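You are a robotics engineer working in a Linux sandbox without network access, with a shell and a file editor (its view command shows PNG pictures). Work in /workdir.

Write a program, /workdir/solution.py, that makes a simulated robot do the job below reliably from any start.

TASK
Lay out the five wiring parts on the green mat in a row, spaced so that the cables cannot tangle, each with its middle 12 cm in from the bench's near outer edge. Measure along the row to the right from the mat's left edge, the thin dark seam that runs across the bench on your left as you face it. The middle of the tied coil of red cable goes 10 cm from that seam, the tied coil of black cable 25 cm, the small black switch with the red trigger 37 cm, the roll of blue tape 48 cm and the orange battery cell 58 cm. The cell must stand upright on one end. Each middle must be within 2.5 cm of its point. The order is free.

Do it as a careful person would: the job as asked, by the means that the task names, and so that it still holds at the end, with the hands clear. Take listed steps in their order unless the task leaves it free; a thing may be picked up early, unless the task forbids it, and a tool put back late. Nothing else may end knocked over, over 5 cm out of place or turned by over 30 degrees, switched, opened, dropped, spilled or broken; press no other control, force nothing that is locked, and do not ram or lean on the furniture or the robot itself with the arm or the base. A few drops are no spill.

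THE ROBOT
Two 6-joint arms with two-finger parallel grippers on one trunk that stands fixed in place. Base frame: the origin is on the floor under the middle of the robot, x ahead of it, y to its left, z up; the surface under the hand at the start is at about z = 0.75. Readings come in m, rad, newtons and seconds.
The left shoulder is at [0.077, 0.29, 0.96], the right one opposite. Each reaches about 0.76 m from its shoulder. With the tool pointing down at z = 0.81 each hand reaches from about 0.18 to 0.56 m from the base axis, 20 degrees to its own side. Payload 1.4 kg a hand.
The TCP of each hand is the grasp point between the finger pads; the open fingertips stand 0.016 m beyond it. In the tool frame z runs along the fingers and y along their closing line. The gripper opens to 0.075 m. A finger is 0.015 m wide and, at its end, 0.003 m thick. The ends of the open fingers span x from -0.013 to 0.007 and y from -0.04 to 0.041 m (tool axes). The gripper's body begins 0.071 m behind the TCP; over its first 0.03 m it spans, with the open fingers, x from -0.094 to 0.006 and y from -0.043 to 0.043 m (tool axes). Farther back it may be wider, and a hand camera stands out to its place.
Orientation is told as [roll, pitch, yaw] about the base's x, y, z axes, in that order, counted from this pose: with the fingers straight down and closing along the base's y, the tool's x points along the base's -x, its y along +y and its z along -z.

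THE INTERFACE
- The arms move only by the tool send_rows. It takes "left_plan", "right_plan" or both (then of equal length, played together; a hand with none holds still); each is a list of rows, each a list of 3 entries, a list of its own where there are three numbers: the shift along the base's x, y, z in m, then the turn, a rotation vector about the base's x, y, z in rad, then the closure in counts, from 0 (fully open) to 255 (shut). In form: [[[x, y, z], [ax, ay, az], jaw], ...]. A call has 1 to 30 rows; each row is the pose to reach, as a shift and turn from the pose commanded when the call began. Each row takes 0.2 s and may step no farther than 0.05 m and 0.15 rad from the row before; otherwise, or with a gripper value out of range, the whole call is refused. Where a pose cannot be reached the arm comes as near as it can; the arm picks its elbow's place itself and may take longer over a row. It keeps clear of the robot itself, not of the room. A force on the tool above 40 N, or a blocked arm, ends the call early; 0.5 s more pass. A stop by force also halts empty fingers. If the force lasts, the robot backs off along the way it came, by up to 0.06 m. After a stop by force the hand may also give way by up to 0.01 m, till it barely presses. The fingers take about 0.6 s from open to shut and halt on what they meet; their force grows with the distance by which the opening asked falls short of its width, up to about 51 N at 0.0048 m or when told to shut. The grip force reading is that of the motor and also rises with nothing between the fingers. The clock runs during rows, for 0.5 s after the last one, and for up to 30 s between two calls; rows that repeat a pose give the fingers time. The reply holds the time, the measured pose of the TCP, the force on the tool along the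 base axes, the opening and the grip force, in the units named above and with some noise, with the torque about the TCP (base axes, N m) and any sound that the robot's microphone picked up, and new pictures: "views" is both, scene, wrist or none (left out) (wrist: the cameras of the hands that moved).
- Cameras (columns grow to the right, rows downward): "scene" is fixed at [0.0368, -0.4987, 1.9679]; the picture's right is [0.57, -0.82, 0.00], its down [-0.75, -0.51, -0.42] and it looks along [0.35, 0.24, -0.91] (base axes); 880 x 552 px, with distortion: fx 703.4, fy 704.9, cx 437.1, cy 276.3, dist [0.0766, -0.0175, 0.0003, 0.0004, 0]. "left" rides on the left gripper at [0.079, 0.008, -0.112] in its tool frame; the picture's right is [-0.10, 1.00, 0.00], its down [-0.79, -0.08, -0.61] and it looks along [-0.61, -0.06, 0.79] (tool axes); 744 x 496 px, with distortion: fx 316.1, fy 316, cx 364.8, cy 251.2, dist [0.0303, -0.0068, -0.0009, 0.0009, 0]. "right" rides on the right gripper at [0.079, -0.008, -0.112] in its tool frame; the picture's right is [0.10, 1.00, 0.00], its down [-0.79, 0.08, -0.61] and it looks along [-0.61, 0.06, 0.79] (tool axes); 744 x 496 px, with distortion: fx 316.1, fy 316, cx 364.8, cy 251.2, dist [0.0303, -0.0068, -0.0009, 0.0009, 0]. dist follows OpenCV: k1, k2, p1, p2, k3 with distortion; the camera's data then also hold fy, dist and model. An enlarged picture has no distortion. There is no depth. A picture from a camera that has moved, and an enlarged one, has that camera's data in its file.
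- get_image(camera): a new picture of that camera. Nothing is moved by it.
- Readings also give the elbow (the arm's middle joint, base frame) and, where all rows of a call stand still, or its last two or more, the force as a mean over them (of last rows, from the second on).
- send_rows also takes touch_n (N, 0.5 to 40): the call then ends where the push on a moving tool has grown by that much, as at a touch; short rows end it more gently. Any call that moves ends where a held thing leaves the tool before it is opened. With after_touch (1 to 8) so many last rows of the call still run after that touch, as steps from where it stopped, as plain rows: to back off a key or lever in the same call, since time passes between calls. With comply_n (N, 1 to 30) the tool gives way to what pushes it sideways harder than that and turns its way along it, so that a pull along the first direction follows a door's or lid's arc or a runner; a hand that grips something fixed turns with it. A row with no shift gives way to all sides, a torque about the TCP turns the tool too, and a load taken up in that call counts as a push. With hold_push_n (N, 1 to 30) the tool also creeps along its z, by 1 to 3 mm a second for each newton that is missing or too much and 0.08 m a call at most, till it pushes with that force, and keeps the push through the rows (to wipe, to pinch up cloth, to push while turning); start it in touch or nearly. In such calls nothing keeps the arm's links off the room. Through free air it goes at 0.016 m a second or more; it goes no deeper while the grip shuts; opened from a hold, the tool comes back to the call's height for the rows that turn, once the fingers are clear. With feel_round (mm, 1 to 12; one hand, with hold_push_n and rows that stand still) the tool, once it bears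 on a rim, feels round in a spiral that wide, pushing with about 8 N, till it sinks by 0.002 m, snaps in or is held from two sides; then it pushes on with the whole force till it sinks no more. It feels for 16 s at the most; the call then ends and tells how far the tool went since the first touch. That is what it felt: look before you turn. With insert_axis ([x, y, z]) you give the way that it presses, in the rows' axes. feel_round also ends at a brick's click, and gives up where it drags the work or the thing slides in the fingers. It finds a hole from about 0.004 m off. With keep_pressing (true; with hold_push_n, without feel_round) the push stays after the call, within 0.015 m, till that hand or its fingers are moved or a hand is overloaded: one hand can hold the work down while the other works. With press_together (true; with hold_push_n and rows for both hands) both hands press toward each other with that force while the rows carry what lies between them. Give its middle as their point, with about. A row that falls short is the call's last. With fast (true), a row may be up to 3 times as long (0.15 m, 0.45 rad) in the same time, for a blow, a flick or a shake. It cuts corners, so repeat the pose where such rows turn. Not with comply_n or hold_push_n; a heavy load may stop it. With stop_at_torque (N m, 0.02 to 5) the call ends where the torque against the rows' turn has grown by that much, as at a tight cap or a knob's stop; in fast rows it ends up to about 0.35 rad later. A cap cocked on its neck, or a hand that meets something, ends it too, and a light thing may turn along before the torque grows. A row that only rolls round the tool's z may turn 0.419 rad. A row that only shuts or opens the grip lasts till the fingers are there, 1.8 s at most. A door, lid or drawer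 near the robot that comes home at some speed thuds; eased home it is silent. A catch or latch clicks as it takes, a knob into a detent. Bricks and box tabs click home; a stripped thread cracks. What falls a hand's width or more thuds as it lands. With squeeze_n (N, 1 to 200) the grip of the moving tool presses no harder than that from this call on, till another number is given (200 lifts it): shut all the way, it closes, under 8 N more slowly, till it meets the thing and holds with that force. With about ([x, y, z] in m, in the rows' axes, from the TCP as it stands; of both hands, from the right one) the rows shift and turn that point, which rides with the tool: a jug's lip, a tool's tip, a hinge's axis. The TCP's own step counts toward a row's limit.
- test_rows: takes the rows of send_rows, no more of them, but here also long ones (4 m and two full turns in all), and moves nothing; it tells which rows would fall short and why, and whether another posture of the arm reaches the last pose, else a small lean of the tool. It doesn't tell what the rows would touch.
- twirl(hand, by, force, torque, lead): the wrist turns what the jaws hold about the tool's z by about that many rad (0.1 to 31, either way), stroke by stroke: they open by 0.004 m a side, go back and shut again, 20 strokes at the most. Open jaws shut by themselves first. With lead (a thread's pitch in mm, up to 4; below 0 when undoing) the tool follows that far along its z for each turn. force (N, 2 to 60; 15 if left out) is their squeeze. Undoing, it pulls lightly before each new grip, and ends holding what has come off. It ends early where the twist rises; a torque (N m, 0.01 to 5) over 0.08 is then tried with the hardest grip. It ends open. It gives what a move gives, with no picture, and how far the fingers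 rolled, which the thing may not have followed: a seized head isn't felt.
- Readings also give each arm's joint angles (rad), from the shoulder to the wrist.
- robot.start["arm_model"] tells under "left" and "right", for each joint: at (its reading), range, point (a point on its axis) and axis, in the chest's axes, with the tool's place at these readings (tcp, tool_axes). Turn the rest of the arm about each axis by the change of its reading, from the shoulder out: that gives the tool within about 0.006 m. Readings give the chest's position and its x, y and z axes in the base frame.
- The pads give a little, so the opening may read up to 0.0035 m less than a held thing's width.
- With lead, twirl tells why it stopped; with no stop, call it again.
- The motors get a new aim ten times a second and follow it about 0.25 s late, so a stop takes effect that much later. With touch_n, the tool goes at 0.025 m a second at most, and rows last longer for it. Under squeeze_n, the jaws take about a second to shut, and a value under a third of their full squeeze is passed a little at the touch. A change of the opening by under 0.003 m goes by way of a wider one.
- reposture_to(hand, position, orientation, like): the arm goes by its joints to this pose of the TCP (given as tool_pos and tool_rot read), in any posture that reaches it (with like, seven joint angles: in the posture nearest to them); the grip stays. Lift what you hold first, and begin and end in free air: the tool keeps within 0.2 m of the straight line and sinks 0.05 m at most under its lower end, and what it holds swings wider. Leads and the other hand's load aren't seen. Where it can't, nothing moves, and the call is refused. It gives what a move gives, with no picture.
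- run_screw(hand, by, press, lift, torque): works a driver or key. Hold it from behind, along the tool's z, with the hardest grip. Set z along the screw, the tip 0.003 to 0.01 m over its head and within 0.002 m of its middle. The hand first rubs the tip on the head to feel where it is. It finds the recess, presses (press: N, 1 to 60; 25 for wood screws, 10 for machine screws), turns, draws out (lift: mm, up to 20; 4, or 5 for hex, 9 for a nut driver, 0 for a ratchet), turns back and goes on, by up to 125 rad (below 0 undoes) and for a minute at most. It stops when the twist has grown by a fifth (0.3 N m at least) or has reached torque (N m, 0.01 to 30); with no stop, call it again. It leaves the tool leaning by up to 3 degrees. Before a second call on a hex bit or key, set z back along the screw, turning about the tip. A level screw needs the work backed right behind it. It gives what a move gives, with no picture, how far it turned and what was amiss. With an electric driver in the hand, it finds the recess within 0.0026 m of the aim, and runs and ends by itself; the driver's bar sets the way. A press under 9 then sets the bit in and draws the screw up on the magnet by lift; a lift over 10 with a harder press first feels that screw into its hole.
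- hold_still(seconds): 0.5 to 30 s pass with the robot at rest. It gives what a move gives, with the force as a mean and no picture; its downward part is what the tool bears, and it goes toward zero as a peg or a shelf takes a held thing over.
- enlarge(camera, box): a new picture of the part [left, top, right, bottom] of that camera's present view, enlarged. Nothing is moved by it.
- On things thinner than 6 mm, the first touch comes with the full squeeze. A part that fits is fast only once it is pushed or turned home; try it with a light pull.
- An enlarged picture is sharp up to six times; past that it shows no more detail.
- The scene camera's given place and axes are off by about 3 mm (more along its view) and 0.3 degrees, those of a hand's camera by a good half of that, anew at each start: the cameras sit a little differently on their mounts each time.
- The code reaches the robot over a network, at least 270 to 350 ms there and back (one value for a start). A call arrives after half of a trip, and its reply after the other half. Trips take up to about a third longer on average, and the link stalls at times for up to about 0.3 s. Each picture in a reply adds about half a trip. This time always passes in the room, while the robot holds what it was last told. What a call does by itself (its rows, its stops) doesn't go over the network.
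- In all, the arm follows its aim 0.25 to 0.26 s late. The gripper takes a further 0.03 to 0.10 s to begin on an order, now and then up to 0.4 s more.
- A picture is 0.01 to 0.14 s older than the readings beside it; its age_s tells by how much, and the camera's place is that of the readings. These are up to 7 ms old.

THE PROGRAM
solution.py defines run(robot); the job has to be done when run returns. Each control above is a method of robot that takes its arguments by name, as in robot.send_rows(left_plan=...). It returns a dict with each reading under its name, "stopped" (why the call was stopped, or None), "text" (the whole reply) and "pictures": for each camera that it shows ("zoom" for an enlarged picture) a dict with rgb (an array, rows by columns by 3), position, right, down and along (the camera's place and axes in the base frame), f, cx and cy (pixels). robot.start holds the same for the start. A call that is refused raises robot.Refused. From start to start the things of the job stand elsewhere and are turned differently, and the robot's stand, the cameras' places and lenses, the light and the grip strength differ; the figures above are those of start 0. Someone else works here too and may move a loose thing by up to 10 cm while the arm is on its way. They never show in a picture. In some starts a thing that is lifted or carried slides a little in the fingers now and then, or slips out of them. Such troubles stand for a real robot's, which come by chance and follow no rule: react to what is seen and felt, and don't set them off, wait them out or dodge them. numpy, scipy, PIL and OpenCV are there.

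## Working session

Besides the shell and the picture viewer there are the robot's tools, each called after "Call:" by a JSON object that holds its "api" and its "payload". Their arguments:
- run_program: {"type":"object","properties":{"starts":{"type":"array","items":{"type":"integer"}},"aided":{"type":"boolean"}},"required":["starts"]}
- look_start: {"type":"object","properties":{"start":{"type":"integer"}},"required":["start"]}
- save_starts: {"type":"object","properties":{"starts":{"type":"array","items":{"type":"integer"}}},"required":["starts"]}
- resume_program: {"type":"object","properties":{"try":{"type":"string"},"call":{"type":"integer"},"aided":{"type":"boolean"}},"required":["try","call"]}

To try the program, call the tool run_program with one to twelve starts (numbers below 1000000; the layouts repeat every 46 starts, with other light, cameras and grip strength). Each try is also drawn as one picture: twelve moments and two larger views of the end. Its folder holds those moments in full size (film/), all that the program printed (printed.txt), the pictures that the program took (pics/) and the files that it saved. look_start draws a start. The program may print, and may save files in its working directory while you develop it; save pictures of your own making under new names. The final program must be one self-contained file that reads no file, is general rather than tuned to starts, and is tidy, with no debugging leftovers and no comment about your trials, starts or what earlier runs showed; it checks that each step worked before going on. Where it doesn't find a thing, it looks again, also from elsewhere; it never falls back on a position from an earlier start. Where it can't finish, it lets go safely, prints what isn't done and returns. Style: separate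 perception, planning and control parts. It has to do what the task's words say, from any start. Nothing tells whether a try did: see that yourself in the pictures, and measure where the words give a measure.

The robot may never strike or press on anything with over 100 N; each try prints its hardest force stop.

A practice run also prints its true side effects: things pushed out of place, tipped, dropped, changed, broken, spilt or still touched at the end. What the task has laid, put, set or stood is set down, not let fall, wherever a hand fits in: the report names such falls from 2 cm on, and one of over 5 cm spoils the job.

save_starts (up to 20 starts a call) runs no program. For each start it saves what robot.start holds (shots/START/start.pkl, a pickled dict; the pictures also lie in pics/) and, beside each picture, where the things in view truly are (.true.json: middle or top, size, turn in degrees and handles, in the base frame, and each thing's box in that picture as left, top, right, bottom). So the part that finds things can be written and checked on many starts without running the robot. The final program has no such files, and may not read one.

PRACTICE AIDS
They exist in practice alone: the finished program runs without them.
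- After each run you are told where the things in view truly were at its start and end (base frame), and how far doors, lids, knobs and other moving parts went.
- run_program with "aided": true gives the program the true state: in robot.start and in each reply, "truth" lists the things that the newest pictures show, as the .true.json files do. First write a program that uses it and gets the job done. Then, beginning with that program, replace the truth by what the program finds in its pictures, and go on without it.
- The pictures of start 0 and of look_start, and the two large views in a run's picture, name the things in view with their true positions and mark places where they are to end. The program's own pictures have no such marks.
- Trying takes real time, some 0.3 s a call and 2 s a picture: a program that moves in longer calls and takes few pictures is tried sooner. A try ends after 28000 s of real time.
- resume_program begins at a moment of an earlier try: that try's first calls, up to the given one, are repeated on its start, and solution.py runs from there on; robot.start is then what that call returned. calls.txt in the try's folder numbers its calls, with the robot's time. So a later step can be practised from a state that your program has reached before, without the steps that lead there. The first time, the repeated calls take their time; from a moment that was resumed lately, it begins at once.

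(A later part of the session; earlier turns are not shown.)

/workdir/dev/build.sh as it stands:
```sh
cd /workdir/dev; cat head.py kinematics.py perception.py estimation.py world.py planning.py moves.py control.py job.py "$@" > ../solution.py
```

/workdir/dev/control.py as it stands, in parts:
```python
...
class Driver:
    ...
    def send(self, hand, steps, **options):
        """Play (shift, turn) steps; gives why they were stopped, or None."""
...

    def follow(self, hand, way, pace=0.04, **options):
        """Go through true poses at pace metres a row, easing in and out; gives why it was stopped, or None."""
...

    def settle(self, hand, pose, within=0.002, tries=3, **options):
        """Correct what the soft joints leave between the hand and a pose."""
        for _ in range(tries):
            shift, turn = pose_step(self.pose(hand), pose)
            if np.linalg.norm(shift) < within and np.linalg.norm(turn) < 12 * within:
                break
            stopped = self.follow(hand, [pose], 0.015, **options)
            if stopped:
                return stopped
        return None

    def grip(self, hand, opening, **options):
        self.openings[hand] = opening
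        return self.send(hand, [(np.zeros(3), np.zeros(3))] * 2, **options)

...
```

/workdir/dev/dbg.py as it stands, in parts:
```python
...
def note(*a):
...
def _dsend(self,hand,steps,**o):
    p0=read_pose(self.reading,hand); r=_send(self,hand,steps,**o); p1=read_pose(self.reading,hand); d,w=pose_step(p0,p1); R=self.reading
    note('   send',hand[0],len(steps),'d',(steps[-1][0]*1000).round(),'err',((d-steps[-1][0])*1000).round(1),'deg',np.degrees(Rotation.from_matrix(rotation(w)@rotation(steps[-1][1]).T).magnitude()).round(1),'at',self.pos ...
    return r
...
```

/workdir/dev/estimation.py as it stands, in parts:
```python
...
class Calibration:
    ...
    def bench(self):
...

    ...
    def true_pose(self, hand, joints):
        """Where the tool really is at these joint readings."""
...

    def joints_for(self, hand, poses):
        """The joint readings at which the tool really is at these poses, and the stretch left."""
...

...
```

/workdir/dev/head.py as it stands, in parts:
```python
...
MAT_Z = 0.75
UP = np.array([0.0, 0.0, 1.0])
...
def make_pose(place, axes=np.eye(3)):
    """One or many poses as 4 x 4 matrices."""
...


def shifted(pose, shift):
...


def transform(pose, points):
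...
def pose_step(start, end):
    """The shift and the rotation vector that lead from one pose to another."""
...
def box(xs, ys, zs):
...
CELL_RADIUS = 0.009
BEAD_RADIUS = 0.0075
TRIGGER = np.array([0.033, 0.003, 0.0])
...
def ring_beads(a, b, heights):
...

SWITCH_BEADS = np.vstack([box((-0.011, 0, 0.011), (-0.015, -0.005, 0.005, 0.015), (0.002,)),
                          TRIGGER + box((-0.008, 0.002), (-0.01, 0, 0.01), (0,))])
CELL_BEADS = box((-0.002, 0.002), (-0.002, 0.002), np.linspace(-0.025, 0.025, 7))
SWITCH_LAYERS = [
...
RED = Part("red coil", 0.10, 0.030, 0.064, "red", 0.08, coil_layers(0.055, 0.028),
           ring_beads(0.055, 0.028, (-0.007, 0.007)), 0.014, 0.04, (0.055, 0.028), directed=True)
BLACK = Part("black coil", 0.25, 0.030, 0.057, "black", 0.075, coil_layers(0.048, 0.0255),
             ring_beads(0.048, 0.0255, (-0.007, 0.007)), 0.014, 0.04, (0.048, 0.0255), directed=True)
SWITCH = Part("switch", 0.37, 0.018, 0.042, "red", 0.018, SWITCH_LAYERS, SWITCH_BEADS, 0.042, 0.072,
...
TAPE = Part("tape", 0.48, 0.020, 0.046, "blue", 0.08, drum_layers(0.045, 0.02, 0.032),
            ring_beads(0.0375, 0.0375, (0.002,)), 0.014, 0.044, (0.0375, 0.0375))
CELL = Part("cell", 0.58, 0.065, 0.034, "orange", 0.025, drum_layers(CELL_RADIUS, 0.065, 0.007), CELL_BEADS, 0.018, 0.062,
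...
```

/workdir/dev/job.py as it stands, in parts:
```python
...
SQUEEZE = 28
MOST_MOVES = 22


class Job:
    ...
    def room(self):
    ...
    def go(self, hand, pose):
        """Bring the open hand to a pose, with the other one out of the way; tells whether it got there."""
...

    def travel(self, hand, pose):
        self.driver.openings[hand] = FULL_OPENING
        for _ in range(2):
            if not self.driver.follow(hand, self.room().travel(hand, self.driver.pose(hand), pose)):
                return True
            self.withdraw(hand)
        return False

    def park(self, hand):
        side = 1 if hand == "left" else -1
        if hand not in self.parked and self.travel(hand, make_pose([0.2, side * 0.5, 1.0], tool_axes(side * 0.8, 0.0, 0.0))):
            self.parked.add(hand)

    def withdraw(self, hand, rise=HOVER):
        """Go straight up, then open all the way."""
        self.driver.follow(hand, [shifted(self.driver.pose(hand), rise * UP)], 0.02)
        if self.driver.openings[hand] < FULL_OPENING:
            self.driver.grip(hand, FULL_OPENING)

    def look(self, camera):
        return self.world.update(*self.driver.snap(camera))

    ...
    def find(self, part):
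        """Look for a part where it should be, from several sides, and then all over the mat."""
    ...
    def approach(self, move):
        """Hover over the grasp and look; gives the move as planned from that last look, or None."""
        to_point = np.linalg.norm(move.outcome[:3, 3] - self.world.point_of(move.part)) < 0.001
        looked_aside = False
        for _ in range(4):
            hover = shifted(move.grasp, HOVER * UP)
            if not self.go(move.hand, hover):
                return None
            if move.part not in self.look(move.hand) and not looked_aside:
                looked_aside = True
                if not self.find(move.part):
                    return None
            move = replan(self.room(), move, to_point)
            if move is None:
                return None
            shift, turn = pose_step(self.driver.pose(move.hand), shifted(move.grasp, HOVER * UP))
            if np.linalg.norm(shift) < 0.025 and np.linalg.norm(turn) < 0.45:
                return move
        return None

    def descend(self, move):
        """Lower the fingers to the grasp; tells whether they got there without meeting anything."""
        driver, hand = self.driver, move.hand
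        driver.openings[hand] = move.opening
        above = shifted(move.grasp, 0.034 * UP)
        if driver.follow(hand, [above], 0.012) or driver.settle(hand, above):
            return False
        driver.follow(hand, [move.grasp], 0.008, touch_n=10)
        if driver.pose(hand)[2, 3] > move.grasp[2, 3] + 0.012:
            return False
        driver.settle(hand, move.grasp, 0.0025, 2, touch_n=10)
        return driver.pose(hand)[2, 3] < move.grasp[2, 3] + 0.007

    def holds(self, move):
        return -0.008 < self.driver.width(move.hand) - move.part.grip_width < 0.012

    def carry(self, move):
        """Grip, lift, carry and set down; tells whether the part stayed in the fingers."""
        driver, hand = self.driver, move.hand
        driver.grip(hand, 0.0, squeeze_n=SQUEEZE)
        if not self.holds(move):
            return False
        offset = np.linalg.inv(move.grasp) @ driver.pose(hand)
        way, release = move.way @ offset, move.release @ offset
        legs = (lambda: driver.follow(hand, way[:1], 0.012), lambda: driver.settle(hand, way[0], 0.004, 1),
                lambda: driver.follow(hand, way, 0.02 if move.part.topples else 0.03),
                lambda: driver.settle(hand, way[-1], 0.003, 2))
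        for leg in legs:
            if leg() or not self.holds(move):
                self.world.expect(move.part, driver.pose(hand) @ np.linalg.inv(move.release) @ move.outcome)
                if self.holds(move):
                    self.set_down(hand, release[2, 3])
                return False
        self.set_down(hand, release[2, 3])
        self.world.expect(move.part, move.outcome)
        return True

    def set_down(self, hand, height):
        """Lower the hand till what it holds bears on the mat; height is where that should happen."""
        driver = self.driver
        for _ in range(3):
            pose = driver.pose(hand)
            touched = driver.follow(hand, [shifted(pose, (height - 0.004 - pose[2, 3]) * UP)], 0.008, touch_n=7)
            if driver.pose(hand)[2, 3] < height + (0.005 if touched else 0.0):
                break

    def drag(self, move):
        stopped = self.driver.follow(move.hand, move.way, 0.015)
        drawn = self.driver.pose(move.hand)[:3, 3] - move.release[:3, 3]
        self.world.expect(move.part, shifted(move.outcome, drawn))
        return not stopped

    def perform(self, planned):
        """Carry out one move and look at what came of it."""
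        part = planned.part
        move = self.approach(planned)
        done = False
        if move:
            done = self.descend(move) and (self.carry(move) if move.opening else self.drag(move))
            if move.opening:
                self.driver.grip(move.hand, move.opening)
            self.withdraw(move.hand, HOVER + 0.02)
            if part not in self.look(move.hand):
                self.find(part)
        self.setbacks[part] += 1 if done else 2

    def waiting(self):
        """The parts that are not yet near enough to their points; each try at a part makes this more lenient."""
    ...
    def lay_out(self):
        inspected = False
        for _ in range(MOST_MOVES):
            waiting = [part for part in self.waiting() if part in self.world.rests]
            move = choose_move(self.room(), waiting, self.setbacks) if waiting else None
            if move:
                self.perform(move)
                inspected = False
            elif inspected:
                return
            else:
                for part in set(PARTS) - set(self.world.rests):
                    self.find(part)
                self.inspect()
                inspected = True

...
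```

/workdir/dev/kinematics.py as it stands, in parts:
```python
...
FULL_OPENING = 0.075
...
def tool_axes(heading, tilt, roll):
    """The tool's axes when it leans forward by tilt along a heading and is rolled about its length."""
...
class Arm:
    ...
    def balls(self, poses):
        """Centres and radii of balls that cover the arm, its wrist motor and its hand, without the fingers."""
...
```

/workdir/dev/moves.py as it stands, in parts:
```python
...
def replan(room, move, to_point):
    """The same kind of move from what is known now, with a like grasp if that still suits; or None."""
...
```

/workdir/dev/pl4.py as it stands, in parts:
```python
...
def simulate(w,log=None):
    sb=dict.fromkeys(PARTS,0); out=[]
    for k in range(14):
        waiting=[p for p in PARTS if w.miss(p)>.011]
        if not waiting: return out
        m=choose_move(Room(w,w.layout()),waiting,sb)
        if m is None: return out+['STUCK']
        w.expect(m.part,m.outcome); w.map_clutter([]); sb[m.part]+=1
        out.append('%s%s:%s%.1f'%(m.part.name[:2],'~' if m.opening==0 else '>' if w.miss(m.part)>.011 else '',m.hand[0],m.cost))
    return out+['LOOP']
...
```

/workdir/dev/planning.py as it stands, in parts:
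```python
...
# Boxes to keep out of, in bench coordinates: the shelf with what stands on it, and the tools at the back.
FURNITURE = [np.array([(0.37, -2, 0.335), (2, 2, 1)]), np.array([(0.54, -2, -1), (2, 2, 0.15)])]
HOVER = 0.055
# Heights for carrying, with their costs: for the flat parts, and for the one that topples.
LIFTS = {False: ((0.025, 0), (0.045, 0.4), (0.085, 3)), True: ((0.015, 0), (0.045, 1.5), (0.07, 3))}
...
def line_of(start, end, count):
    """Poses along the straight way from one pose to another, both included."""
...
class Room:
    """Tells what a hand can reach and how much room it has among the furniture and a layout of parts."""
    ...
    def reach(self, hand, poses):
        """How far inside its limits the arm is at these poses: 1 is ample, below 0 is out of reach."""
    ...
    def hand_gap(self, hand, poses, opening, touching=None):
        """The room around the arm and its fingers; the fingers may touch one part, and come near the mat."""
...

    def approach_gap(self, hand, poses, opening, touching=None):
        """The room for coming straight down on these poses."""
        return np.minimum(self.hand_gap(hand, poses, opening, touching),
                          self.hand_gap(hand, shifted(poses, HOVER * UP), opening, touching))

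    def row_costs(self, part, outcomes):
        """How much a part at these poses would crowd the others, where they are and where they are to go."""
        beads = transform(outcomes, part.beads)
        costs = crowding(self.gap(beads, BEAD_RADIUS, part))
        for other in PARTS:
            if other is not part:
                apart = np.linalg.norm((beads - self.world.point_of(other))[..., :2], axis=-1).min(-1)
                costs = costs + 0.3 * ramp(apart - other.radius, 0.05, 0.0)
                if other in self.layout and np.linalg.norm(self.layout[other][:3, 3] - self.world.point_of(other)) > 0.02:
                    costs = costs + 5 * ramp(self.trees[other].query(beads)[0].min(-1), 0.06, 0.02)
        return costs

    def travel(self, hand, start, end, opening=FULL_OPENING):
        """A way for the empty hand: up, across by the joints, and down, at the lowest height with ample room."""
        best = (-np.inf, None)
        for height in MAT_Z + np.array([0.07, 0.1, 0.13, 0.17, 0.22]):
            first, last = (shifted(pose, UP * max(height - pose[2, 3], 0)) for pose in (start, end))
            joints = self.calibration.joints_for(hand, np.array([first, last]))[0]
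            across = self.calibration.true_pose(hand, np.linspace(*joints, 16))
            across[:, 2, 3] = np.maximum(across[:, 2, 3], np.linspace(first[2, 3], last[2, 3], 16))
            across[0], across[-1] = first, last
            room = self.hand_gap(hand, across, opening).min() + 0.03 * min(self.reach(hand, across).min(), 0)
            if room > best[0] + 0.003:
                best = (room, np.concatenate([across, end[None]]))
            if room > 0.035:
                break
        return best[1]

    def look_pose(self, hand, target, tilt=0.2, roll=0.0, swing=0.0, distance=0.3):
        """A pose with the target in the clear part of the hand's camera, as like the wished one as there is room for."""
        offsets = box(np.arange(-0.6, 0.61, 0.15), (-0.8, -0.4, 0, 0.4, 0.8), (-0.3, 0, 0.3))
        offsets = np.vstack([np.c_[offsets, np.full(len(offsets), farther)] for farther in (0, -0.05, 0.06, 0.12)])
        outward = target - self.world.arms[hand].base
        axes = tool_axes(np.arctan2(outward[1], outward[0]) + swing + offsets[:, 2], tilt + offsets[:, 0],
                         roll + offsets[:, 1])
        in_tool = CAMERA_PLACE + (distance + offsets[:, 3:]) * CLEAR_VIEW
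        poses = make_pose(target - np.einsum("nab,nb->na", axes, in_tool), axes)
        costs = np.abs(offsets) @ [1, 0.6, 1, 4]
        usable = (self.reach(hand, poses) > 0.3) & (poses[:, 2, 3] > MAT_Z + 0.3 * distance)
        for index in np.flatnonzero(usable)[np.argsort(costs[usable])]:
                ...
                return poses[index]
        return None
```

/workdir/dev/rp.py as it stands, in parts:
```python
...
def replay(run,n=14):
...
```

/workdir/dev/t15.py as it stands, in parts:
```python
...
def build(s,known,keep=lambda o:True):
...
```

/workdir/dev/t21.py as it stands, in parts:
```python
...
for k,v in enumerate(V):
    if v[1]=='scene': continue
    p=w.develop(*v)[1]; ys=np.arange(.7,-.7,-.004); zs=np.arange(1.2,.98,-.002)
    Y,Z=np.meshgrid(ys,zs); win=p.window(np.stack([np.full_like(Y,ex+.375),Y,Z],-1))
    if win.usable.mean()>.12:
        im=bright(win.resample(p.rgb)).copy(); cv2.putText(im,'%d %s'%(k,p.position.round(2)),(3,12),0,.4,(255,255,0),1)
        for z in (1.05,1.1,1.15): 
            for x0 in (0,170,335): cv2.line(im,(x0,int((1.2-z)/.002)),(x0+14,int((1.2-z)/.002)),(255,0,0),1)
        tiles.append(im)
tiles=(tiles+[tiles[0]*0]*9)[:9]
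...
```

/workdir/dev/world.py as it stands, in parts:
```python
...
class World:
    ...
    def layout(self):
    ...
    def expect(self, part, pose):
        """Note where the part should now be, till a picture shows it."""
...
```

View /workdir/dev/b7.png

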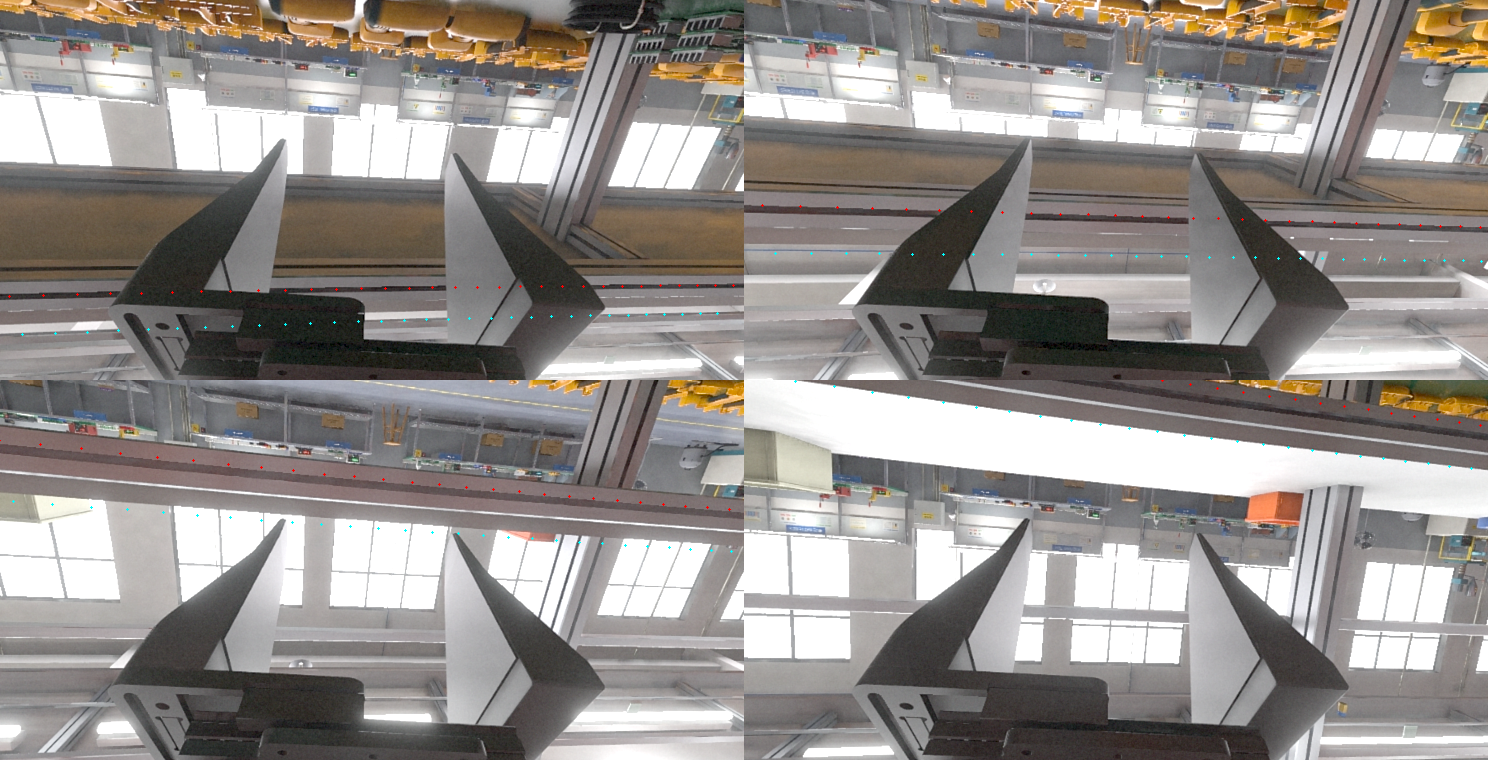

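```bash
cd /workdir/dev
python - <<'E'
s=open('head.py').read()
s=s.replace("BEAD_RADIUS = 0.0075","BEAD_RADIUS = 0.009")
s=s.replace("(-0.007, 0.007)), 0.014, 0.04, (0.055","(-0.006, 0.006)), 0.018, 0.042, (0.055").replace("(-0.007, 0.007)), 0.014, 0.04, (0.048","(-0.006, 0.006)), 0.017, 0.04, (0.048")
s=s.replace("box((-0.011, 0, 0.011), (-0.015, -0.005, 0.005, 0.015), (0.002,))","box((-0.009, 0, 0.009), (-0.013, -0.004, 0.004, 0.013), (0.001,))")
s=s.replace("box((-0.008, 0.002), (-0.01, 0, 0.01), (0,))","box((-0.01, 0), (-0.008, 0, 0.008), (0,))")
s=s.replace("box((-0.002, 0.002), (-0.002, 0.002), np.linspace(-0.025, 0.025, 7))","box((0,), (0,), np.linspace(-0.0245, 0.0245, 9))")
s=s.replace("ring_beads(0.0375, 0.0375, (0.002,))","ring_beads(0.0375, 0.0375, (0.001,))")
open('head.py','w').write(s)

s=open('planning.py').read()
s=s.replace('''FURNITURE = [np.array([(0.37, -2, 0.335), (2, 2, 1)])''','''SHELF_FRONT = 0.365
FURNITURE = [np.array([(SHELF_FRONT, -2, 0.317), (2, 2, 1)])''')
s=s.replace("HOVER = 0.055\n","ABOVE = 0.033\n")
i=s.index('    def approach_gap'); j=s.index('    def row_costs')
s=s[:i]+'''    def approach_gap(self, hand, poses, opening, touching=None):
        """The room for coming straight down on these poses."""
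        return np.minimum(self.hand_gap(hand, poses, opening, touching),
                          self.hand_gap(hand, shifted(poses, ABOVE * UP), opening, touching))

    def hover(self, hand, grasp):
        """A pose to look from: over the grasp, or lower and farther back where the shelf is in the way."""
        shifts = box((0, -0.025, -0.05, -0.08), (0,), (0.06, 0.05, 0.042, ABOVE))
        poses = shifted(grasp, shifts @ self.calibration.bench[:3, :3].T)
        gaps = np.minimum(self.hand_gap(hand, poses, FULL_OPENING), 0.024)
        return poses[np.argmax(gaps + shifts @ [0.08, 0, 0.1] + 0.03 * np.minimum(self.reach(hand, poses), 0))]

'''+s[j:]
i=s.index('    def travel'); j=s.index('    def look_pose')
s=s[:i]+'''    def before_shelf(self, hand, poses):
        """The poses, drawn back till the wrist could rise past the shelf."""
        centres, radii = self.world.arms[hand].balls(poses)
        local = transform(self.to_bench, centres)
        depth = np.where(local[..., 2] > poses[..., 2:3, 3] - MAT_Z + 0.09, local[..., 0] + radii, 0).max(-1)
        return shifted(poses, np.maximum(depth - SHELF_FRONT + 0.04, 0)[..., None] * -self.calibration.bench[:3, 0])

    def travel(self, hand, start, end):
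        """A way for the open hand: out from under the shelf, up, across by the joints, down and in. Gives (gap, way)."""
        best = (-np.inf, None)
        for height in MAT_Z + np.array([0.06, 0.09, 0.12, 0.16, 0.21]):
            ends = np.array([start, end])
            raised = shifted(ends, np.maximum(height - ends[:, 2:3, 3], 0) * UP)
            gates = self.before_shelf(hand, raised)
            across = self.calibration.true_pose(hand, np.linspace(*self.calibration.joints_for(hand, gates)[0], 16))
            across[:, 2, 3] = np.maximum(across[:, 2, 3], np.linspace(*gates[:, 2, 3], 16))
            across = np.concatenate([gates[:1], self.before_shelf(hand, across[1:-1]), gates[1:]])
            way = np.concatenate([self.lead_out(hand, start, gates[0]), across, self.lead_out(hand, end, gates[1])[::-1]])
            gaps = np.minimum(self.hand_gap(hand, way, FULL_OPENING), 0.035) + 0.03 * np.minimum(self.reach(hand, way), 0)
            if gaps.min() + gaps.mean() > best[0] + 0.002:
                best = (gaps.min() + gaps.mean(), gaps.min() - min(gaps[0], 0), way)
            if gaps[5:-5].min() > 0.034:
                break
        return best[1:]

    def lead_out(self, hand, pose, gate):
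        """Poses from a low one to a higher one farther back, rising as early as the shelf allows."""
        rise = (gate[2, 3] - pose[2, 3]) * UP
        leads = np.array([np.concatenate([line_of(pose, shifted(pose, share * rise), 2),
                                          line_of(shifted(pose, share * rise), shifted(gate, (share - 1) * rise), 5)[1:]])
                          for share in (1, 0.6, 0.3, 0)])
        gaps = np.minimum(self.hand_gap(hand, leads[:, 1:], FULL_OPENING).min(1), 0.03)
        return leads[np.argmax(gaps)]

'''+s[j:]
s=s.replace("gaps[5:-5]","gaps[6:-6]")
open('planning.py','w').write(s)

s=open('control.py').read()
i=s.index('    def settle'); j=s.index('    def grip')
s=s[:i]+'''    def settle(self, hand, pose, across, upright, **options):
        """Correct what the soft joints leave between the hand and a pose, to within these distances."""
        for _ in range(3):
            shift, turn = pose_step(self.pose(hand), pose)
            height_right = abs(shift[2]) < upright
            if height_right and np.linalg.norm(shift[:2]) < across and np.linalg.norm(turn) < 0.035:
                break
            stopped = self.follow(hand, [shifted(pose, -shift[2] * height_right * UP)], 0.015, **options)
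            if stopped:
                return stopped
        return None

    def press_down(self, hand, force):
        """Sink till the tool, or what it holds, bears on something with this force."""
        return self.send(hand, [(np.zeros(3), np.zeros(3))] * 7, hold_push_n=force, insert_axis=[0, 0, -1])

'''+s[j:]
open('control.py','w').write(s)

s=open('job.py').read()
i=s.index('    def travel'); j=s.index('    def park')
s=s[:i]+'''    def travel(self, hand, pose):
        """If something stops the arm, it draws back from there and doesn't go on."""
        gap, way = self.room().travel(hand, self.driver.pose(hand), pose)
        if gap < 0:
            return False
        self.driver.openings[hand] = FULL_OPENING
        if not self.driver.follow(hand, way):
            return True
        self.driver.follow(hand, [shifted(self.driver.pose(hand), [-0.06, 0, 0.01])], 0.02)
        return False

'''+s[j:]
i=s.index('    def withdraw'); j=s.index('    def look(')
s=s[:i]+'''    def withdraw(self, hand):
        """Take the fingers straight up from between the parts, then open them and go where the camera sees well."""
        pose = self.driver.pose(hand)
        hover = self.room().hover(hand, pose)
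        above = shifted(pose, (hover[2, 3] - pose[2, 3]) * UP if np.allclose(hover[:2], pose[:2]) else ABOVE * UP)
        self.driver.follow(hand, [above], 0.015)
        self.driver.settle(hand, above, 0.01, 0.008)
        self.driver.openings[hand] = FULL_OPENING
        self.driver.follow(hand, [hover, hover], 0.02)

'''+s[j:]
s=s.replace('''            hover = shifted(move.grasp, HOVER * UP)
            if not self.go(move.hand, hover):
''','''            if not self.go(move.hand, self.room().hover(move.hand, move.grasp)):
''')
s=s.replace('''            move = replan(self.room(), move, to_point)
            if move is None:
                return None
            shift, turn = pose_step(self.driver.pose(move.hand), shifted(move.grasp, HOVER * UP))
            if np.linalg.norm(shift) < 0.025 and np.linalg.norm(turn) < 0.45:
                return move
''','''                continue
            before, move = move, replan(self.room(), move, to_point)
            if move is None:
                return None
            shift, turn = pose_step(before.grasp, move.grasp)
            if np.linalg.norm(shift) < 0.02 and np.linalg.norm(turn) < 0.45:
                return move
''')
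s=s.replace('''                if not self.find(move.part):
                    return None
                continue
''','''                move = self.find(move.part) and replan(self.room(), move, to_point)
                if not move:
                    return None
                continue
''')
i=s.index('        above = shifted(move.grasp, 0.034'); j=s.index('    def holds')
s=s[:i]+'''        above = shifted(move.grasp, ABOVE * UP)
        if driver.follow(hand, [above], 0.012) or driver.settle(hand, above, 0.003, 0.008):
            return False
        driver.follow(hand, [move.grasp], 0.008, touch_n=16)
        if driver.pose(hand)[2, 3] > move.grasp[2, 3] + 0.015:
            return False
        driver.settle(hand, move.grasp, 0.0025, 0.0025, touch_n=16)
        return driver.pose(hand)[2, 3] < move.grasp[2, 3] + 0.007

'''+s[j:]
s=s.replace("driver.settle(hand, way[0], 0.004, 1)","driver.settle(hand, way[0], 0.01, 0.005)").replace("driver.settle(hand, way[-1], 0.003, 2)","driver.settle(hand, way[-1], 0.004, 0.01)")
i=s.index('        driver = self.driver\n        for _ in range(3):'); j=s.index('    def drag')
s=s[:i]+'''        pose = self.driver.pose(hand)
        self.driver.follow(hand, [shifted(pose, (height - pose[2, 3]) * UP)], 0.008, touch_n=16)
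        self.driver.press_down(hand, 2)

'''+s[j:]
s=s.replace("self.withdraw(move.hand, HOVER + 0.02)","self.withdraw(move.hand)")
s=s.replace("waiting = [part for part in self.waiting() if part in self.world.rests]","waiting = [part for part in self.waiting() if part in self.world.rests and self.setbacks[part] < MOST_SETBACKS]")
s=s.replace("MOST_MOVES = 22\n","MOST_MOVES = 26\nMOST_SETBACKS = 11\n")
open('job.py','w').write(s)
s=open('pl4.py').read()
s=s.replace("        w.expect(m.part","        room=Room(w,w.layout()); side=1 if m.hand=='left' else -1; park=make_pose([0.2, side * 0.5, 1.0], tool_axes(side * 0.8, 0.0, 0.0)); g=room.travel(m.hand,park,room.hover(m.hand,m.grasp))[0]\n        w.expect(m.part").replace("m.hand[0],m.cost))","m.hand[0],m.cost)+('' if g>.02 else '(g%d)'%(g*1000)))")
open('pl4.py','w').write(s)
E
python pl4.py
```

```text
0 sw:r0.6 re:l1.0 ce:r0.4 ta:r1.4 bl:r2.2 1s
1 sw:r0.5 re:l1.0 ce:r1.1 ta:r2.4 bl~:l6.9 bl:l1.4 2s
2 sw:r0.5 re:l1.0 ta:r1.4 ce:r2.1 bl:r3.4 3s
3 sw:r0.7 re:l1.0 ce:r0.4 ta:r1.9 bl~:l4.0 bl:l1.3 1s
4 sw:r0.6 re:l1.0 ce:r0.4 ta:r1.6 bl~:l4.1 bl:l1.3 2s
5 sw:r0.5 re:l1.1 ta:r1.4 ce:r1.3 bl~:l3.8 bl:l1.3 3s
6 sw:r0.5 re:l1.0 ta:r1.4 bl:l2.2 ce:r2.1 5s
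7 re:l1.0 ce:r0.9 sw:r0.4 ta:r1.9 bl~:l14.8 bl:l1.6 3s
8 sw:r0.5 re:l1.0 ce:r0.8 ta:r2.0 bl~:l4.0 bl:l1.3 3s
9 re:l1.0 ce:r0.4 sw:r0.9 ta:r2.0 bl~:l6.7 bl:l1.9 1s
10 re:l1.0 ta~:r2.6 sw:r3.4 ce:r0.6 ta:r1.4 bl~:r8.8 bl:r1.7 10s
11 sw:r0.5 re:l1.0 ta:r1.4 ce:r1.9 bl~:r7.2(g17) bl:l1.3 3s
12 sw:r0.8 re:l1.1 ce:r0.4 ta:r1.7 bl~:l6.5(g17) bl:l1.3 1s
13 sw:l0.6 re:l1.0 ce:r0.4 ta:r1.4 bl~:l3.8 bl:l1.3 2s
14 sw:r0.6 re:l1.0 ce:r0.4 ta:r1.4 bl:l1.4 2s
15 re:l1.0 sw:r1.0 ce:r0.4 ta:r1.6 bl~:l8.3 bl:r1.4 1s
16 sw:r0.6 re:l1.0 ce:r1.6 ta:r4.2 bl~:l9.2 bl:l1.6 2s
17 re:l1.0 ce:r0.4 bl:r1.4 sw:r1.3 ta~:r6.6 ta:r1.8 3s
18 sw:r0.5 ta:r1.4 ce:r1.3 re:l1.3 bl~:l3.3 bl:l1.3 3s
19 re:l1.0 bl:l1.9 ta~:r2.6 sw:r3.2 ce:r0.4 ta:r1.4 2s
```

```bash
cd /workdir/dev; sed -i "s/,o or '',r or '','t',R\['t'\])/,' '.join(o),(r or '').replace('stopped in row','STOP').replace('the force on the tool','F')[:70])/" dbg.py; sh build.sh dbg.py; cat > ../n.sh <<'E'
sed 's/   send/s/; s/ \+/ /g; s/\[ /[/g; s/\. / /g; s/\.\]/]/g' /workdir/runs/$1/note.txt
E
```

```text
(no output)
```

Call:
{"api": "run_program", "payload": {"starts": [4], "aided": true}}

```text
start 4: the program ran to its end; ended at 303 s after 155 calls; force stops 0; side effects: stock cell tipped; picture: runs/010_start4/film.png
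truly, at the start (base frame, m): trigger switch middle [0.272, -0.341, 0.76], turned 101.0 degrees; yellow line second back mat top [0.5, -0.316, 0.75], turned 90.0 degrees; lithium cell middle [0.272, 0.112, 0.783], turned -107.0 degrees; tied cable hank middle [0.526, 0.208, 0.765], turned 90.0 degrees; tied cable hank middle [0.689, 0.111, 0.765], turned 90.0 degrees; masking tape middle [0.641, -0.158, 0.76], turned -77.0 degrees; switch trigger middle [0.263, -0.309, 0.76], slid to -0.0 (shut 0.0, open 0.007)
truly, at the end (base frame, m): trigger switch middle [0.372, -0.098, 0.759], turned 120.0 degrees; yellow line second back mat top [0.5, -0.316, 0.75], turned 90.0 degrees; lithium cell middle [0.372, -0.313, 0.782], turned -88.0 degrees; tied cable hank middle [0.373, 0.163, 0.765], turned 73.0 degrees; tied cable hank middle [0.372, 0.016, 0.765], turned 134.0 degrees; masking tape middle [0.374, -0.214, 0.76], turned -92.0 degrees; green harness wire middle [0.385, 0.454, 0.752]; green harness wire middle [0.526, 0.519, 0.752]; green harness wire middle [0.511, 0.365, 0.752]
truly, parts that move: switch trigger slides from 0 (shut) to 7 (open) mm: -0 at the start, -0 to -0 on the way, -0 at the end
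All five parts are at their points.
```

```bash
cd /workdir; sh n.sh 010_start4 | sed -n '22,$p' | grep -v '^s' | cut -c1-150; sh n.sh 010_start4 | awk '/CHOSE cell/{c++} c==1' | head -28 | cut -c1-170
```

```text
CHOSE switch right open 0.072 cost 0.6 tilt 0 lift 25 grasp [0.271 -0.34 0.77 ] to [0.368 -0.101] 0.3s
 look right swi[272 -342]e[0 -1] #14
APPROACHED switch right open 0.072 cost 0.6 tilt 0 lift 25 grasp [0.272 -0.34 0.77 ] to [0.368 -0.101]
DESCEND True [0.2 0.1 -1.2]
CARRY True
 look right swi[372 -96]e[0 2] #15
PERFORMED switch miss 0.006
CHOSE red coil left open 0.042 cost 1.0 tilt 10 lift 25 grasp [0.496 0.215 0.772] to [0.368 0.169] 0.5s
 look left red[525 214]e[-1 6] bla[685 116]e[-4 5] cel[272 117]e[0 5] #16
APPROACHED red coil left open 0.042 cost 1.0 tilt 10 lift 25 grasp [0.497 0.217 0.772] to [0.368 0.17 ]
DESCEND True [0.2 -0.6 -1.4]
CARRY True
 look left red[372 167]e[-1 4] tap[641 -155]e[0 3] #17
PERFORMED red coil miss 0.005
CHOSE cell right open 0.062 cost 0.5 tilt 0 lift 15 grasp [0.27 0.118 0.802] to [0.369 -0.31 ] 0.4s
 look right red[371 167]e[-2 4] cel[272 116]e[0 4] #18
APPROACHED cell right open 0.062 cost 0.6 tilt 0 lift 15 grasp [0.271 0.117 0.802] to [0.369 -0.311]
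DESCEND True [-0.6 -0.6 -2.3]
CARRY False
 look right tap[640 -155]e[-1 3] cel[328 -271]Le[-2 0] #19
PERFORMED cell miss inf
CHOSE cell right open 0.062 cost 2.4 tilt 30 lift 15 grasp [0.32 -0.286 0.771] to [0.369 -0.311] 0.3s
 look right swi[373 -95]e[1 3] cel[328 -271]Le[-2 0] #20
APPROACHED cell right open 0.062 cost 2.4 tilt 30 lift 15 grasp [0.319 -0.286 0.771] to [0.369 -0.311]
DESCEND True [-0.6 -0.7 0.8]
CARRY False
 look right swi[372 -95]e[0 3] tap[640 -155]e[-1 3] cel[382 -269]Le[-3 -1] #21
PERFORMED cell miss inf
CHOSE cell right open 0.062 cost 3.0 tilt 35 lift 45 grasp [0.383 -0.284 0.772] to [0.369 -0.311] 0.4s
 look right cel[381 -269]Le[-4 -1] #22
APPROACHED cell right open 0.062 cost 3.0 tilt 35 lift 45 grasp [0.382 -0.283 0.772] to [0.369 -0.311]
DESCEND True [-1.1 0.3 1.3]
CARRY True
 look right cel[370 -311]e[-2 2] #23
PERFORMED cell miss 0.002
CHOSE tape right open 0.044 cost 1.6 tilt 30 lift 25 grasp [0.625 -0.19 0.771] to [0.369 -0.211] 0.1s
 look right tap[640 -155]e[-1 3] #24
APPROACHED tape right open 0.044 cost 1.6 tilt 30 lift 25 grasp [0.625 -0.19 0.771] to [0.369 -0.211]
DESCEND True [0.4 -0.8 1.8]
CARRY True
 look right tap[373 -212]e[-1 2] cel[371 -312]e[-1 1] #25
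PERFORMED tape miss 0.005
CHOSE black coil left open 0.000 cost 3.8 tilt 45 lift 0 grasp [0.682 0.116 0.775] to [0.551 0.155] 0.4s
 look left bla[685 115]e[-4 4] #26
APPROACHED black coil left open 0.000 cost 1.8 tilt 45 lift 0 grasp [0.681 0.116 0.775] to [0.55 0.155]
DESCEND True [4.1 -0.6 2.7]
DRAG True
 look left bla[575 165]e[-3 6] #27
PERFORMED black coil miss 0.253
CHOSE black coil left open 0.040 cost 1.3 tilt 20 lift 25 grasp [0.55 0.156 0.771] to [0.369 0.018] 0.1s
 look left bla[575 165]e[-3 6] swi[373 -95]e[1 3] #28
APPROACHED black coil left open 0.040 cost 1.3 tilt 20 lift 25 grasp [0.55 0.159 0.771] to [0.369 0.019]
DESCEND True [-0.1 1 -1.8]
CARRY True
 look left bla[367 20]e[-5 4] swi[373 -96]e[1 2] #29
PERFORMED black coil miss 0.002
 look left red[371 168]e[-2 5] bla[368 21]e[-4 5] swi[373 -96]e[1 2] tap[374 -212]e[0 2] cel[371 -311]e[-1 2] #30
 look scene cel[371 -311]e[-1 2] #31
EST bench [0.248 0.269 0.001] [0.25 0.265] True
 red coil [0.371 0.168 0.765] 70 False | true [0.373 0.163 0.765] 73.0 0
 black coil [0.368 0.022 0.765] 136 False | true [0.372 0.016 0.765] 134.0 0
 switch [0.373 -0.095 0.759] 122 False | true [0.372 -0.098 0.759] 120.0 0
 tape [0.373 -0.212 0.76 ] 0 False | true [0.374 -0.214 0.76 ] -92.0 0
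 cell [0.371 -0.311 0.782] 0 False | true [0.372 -0.313 0.782] -88.0 180
CHOSE cell right open 0.062 cost 0.5 tilt 0 lift 15 grasp [0.27 0.118 0.802] to [0.369 -0.31 ] 0.4s
s l 22 d [-146 325 166] err [2.7 -1.1 -0.3] deg 0.7 at [0.203 0.499 1 ] F [2.2, 1.3, -0.2] w 0.0751 0.0 
s r 21 d [69 632 -136] err [1 -1.9 6.6] deg 0.5 at [0.271 0.117 0.869] F [-4.1, -9.5, -1.1] w 0.0725 0.0 
 look right red[371 167]e[-2 4] cel[272 116]e[0 4] #18
APPROACHED cell right open 0.062 cost 0.6 tilt 0 lift 15 grasp [0.271 0.117 0.802] to [0.369 -0.311]
s r 4 d [0 -0 -33] err [1.5 3 3.8] deg 0.7 at [0.272 0.12 0.839] F [-2.3, -3.8, 1.7] w 0.0623 0.0 
s r 1 d [-2 -3 -0] err [-0.9 -1.1 -3.2] deg 0.5 at [0.27 0.116 0.836] F [-2.5, -2.6, 0.4] w 0.0623 0.1 
s r 6 d [1 1 -34] err [0.8 2.2 3 ] deg 0.2 at [0.272 0.12 0.805] F [-0.3, 0.3, 1.3] w 0.0623 0.1 touch_n 
s r 1 d [-1 -2 -3] err [-0.5 -0.5 -2.7] deg 0.2 at [0.27 0.117 0.8 ] F [0.5, 0.7, 0.3] w 0.0623 0.2 touch_n 
DESCEND True [-0.6 -0.6 -2.3]
s r 2 d [0 0 0] err [-0.4 -0.4 -0.1] deg 0.2 at [0.27 0.116 0.8 ] F [0.3, 0.2, 0.6] w 0.0174 24.6 squeeze_n 
s r 3 d [-0 -0 15] err [-2.2 -4.5 -12.6] deg 1.3 at [0.267 0.111 0.803] F [0.2, -0.4, -2.2] w 0.0174 25.4 
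s r 1 d [2 5 13] err [0.1 -1.4 -2.2] deg 0.6 at [0.269 0.115 0.812] F [3.5, 7.9, -2.3] w 0.0174 24.6 
s r 24 d [103 -435 -0] err [0 3.5 10.6] deg 1.5 at [0.366 -0.307 0.826] F [-0.2, -0.4, -0.9] w 0.0003 0.2 STOP 24 (right hand): the held thing left the tool; the commande
CARRY False
s r 2 d [0 0 0] err [0 0.4 -0.1] deg 0.1 at [0.366 -0.306 0.826] F [1.4, -0.5, -0.4] w 0.0621 0.1 
s r 6 d [-0 0 60] err [-4.3 -0 -5.8] deg 1.1 at [0.362 -0.307 0.88 ] F [1.6, -0.3, -2.3] w 0.0621 0.1 
s r 1 d [4 0 6] err [1.7 -0.2 0.4] deg 0.1 at [0.368 -0.306 0.887] F [4.3, -0.1, -2.1] w 0.0751 0.1 
 look right tap[640 -155]e[-1 3] cel[328 -271]Le[-2 0] #19
PERFORMED cell miss inf
```

```bash
cd /workdir; ls; ls runs; wc -l dev/*.py | tail -40
```

```text
dev
n.sh
pics
runs
shots
solution.py
start0
002_start1
003_start0
004_start18
004_start5
005_start0
005_start13
005_start2
005_start8
006_start0
007_start16
007_start7
008_start4
009_start4
010_start4
   243 dev/job.py
    48 dev/kin.py
   116 dev/kinematics.py
    39 dev/mot.py
   221 dev/moves.py
   108 dev/per.py
   314 dev/perception.py
    18 dev/pl.py
    12 dev/pl2.py
    16 dev/pl3.py
    15 dev/pl4.py
   142 dev/planning.py
     7 dev/rp.py
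    14 dev/seg.py
    10 dev/sheet.py
    13 dev/t1.py
    44 dev/t10.py
    21 dev/t11.py
    61 dev/t12.py
    12 dev/t13.py
     9 dev/t14.py
    44 dev/t15.py
    20 dev/t16.py
    12 dev/t17.py
     7 dev/t18.py
     6 dev/t19.py
    16 dev/t2.py
    15 dev/t20.py
    13 dev/t21.py
     9 dev/t22.py
    11 dev/t3.py
    12 dev/t4.py
    14 dev/t5.py
    20 dev/t6.py
    20 dev/t7.py
    29 dev/t8.py
    23 dev/t9.py
    13 dev/tab.py
   183 dev/world.py
  2510 total
```

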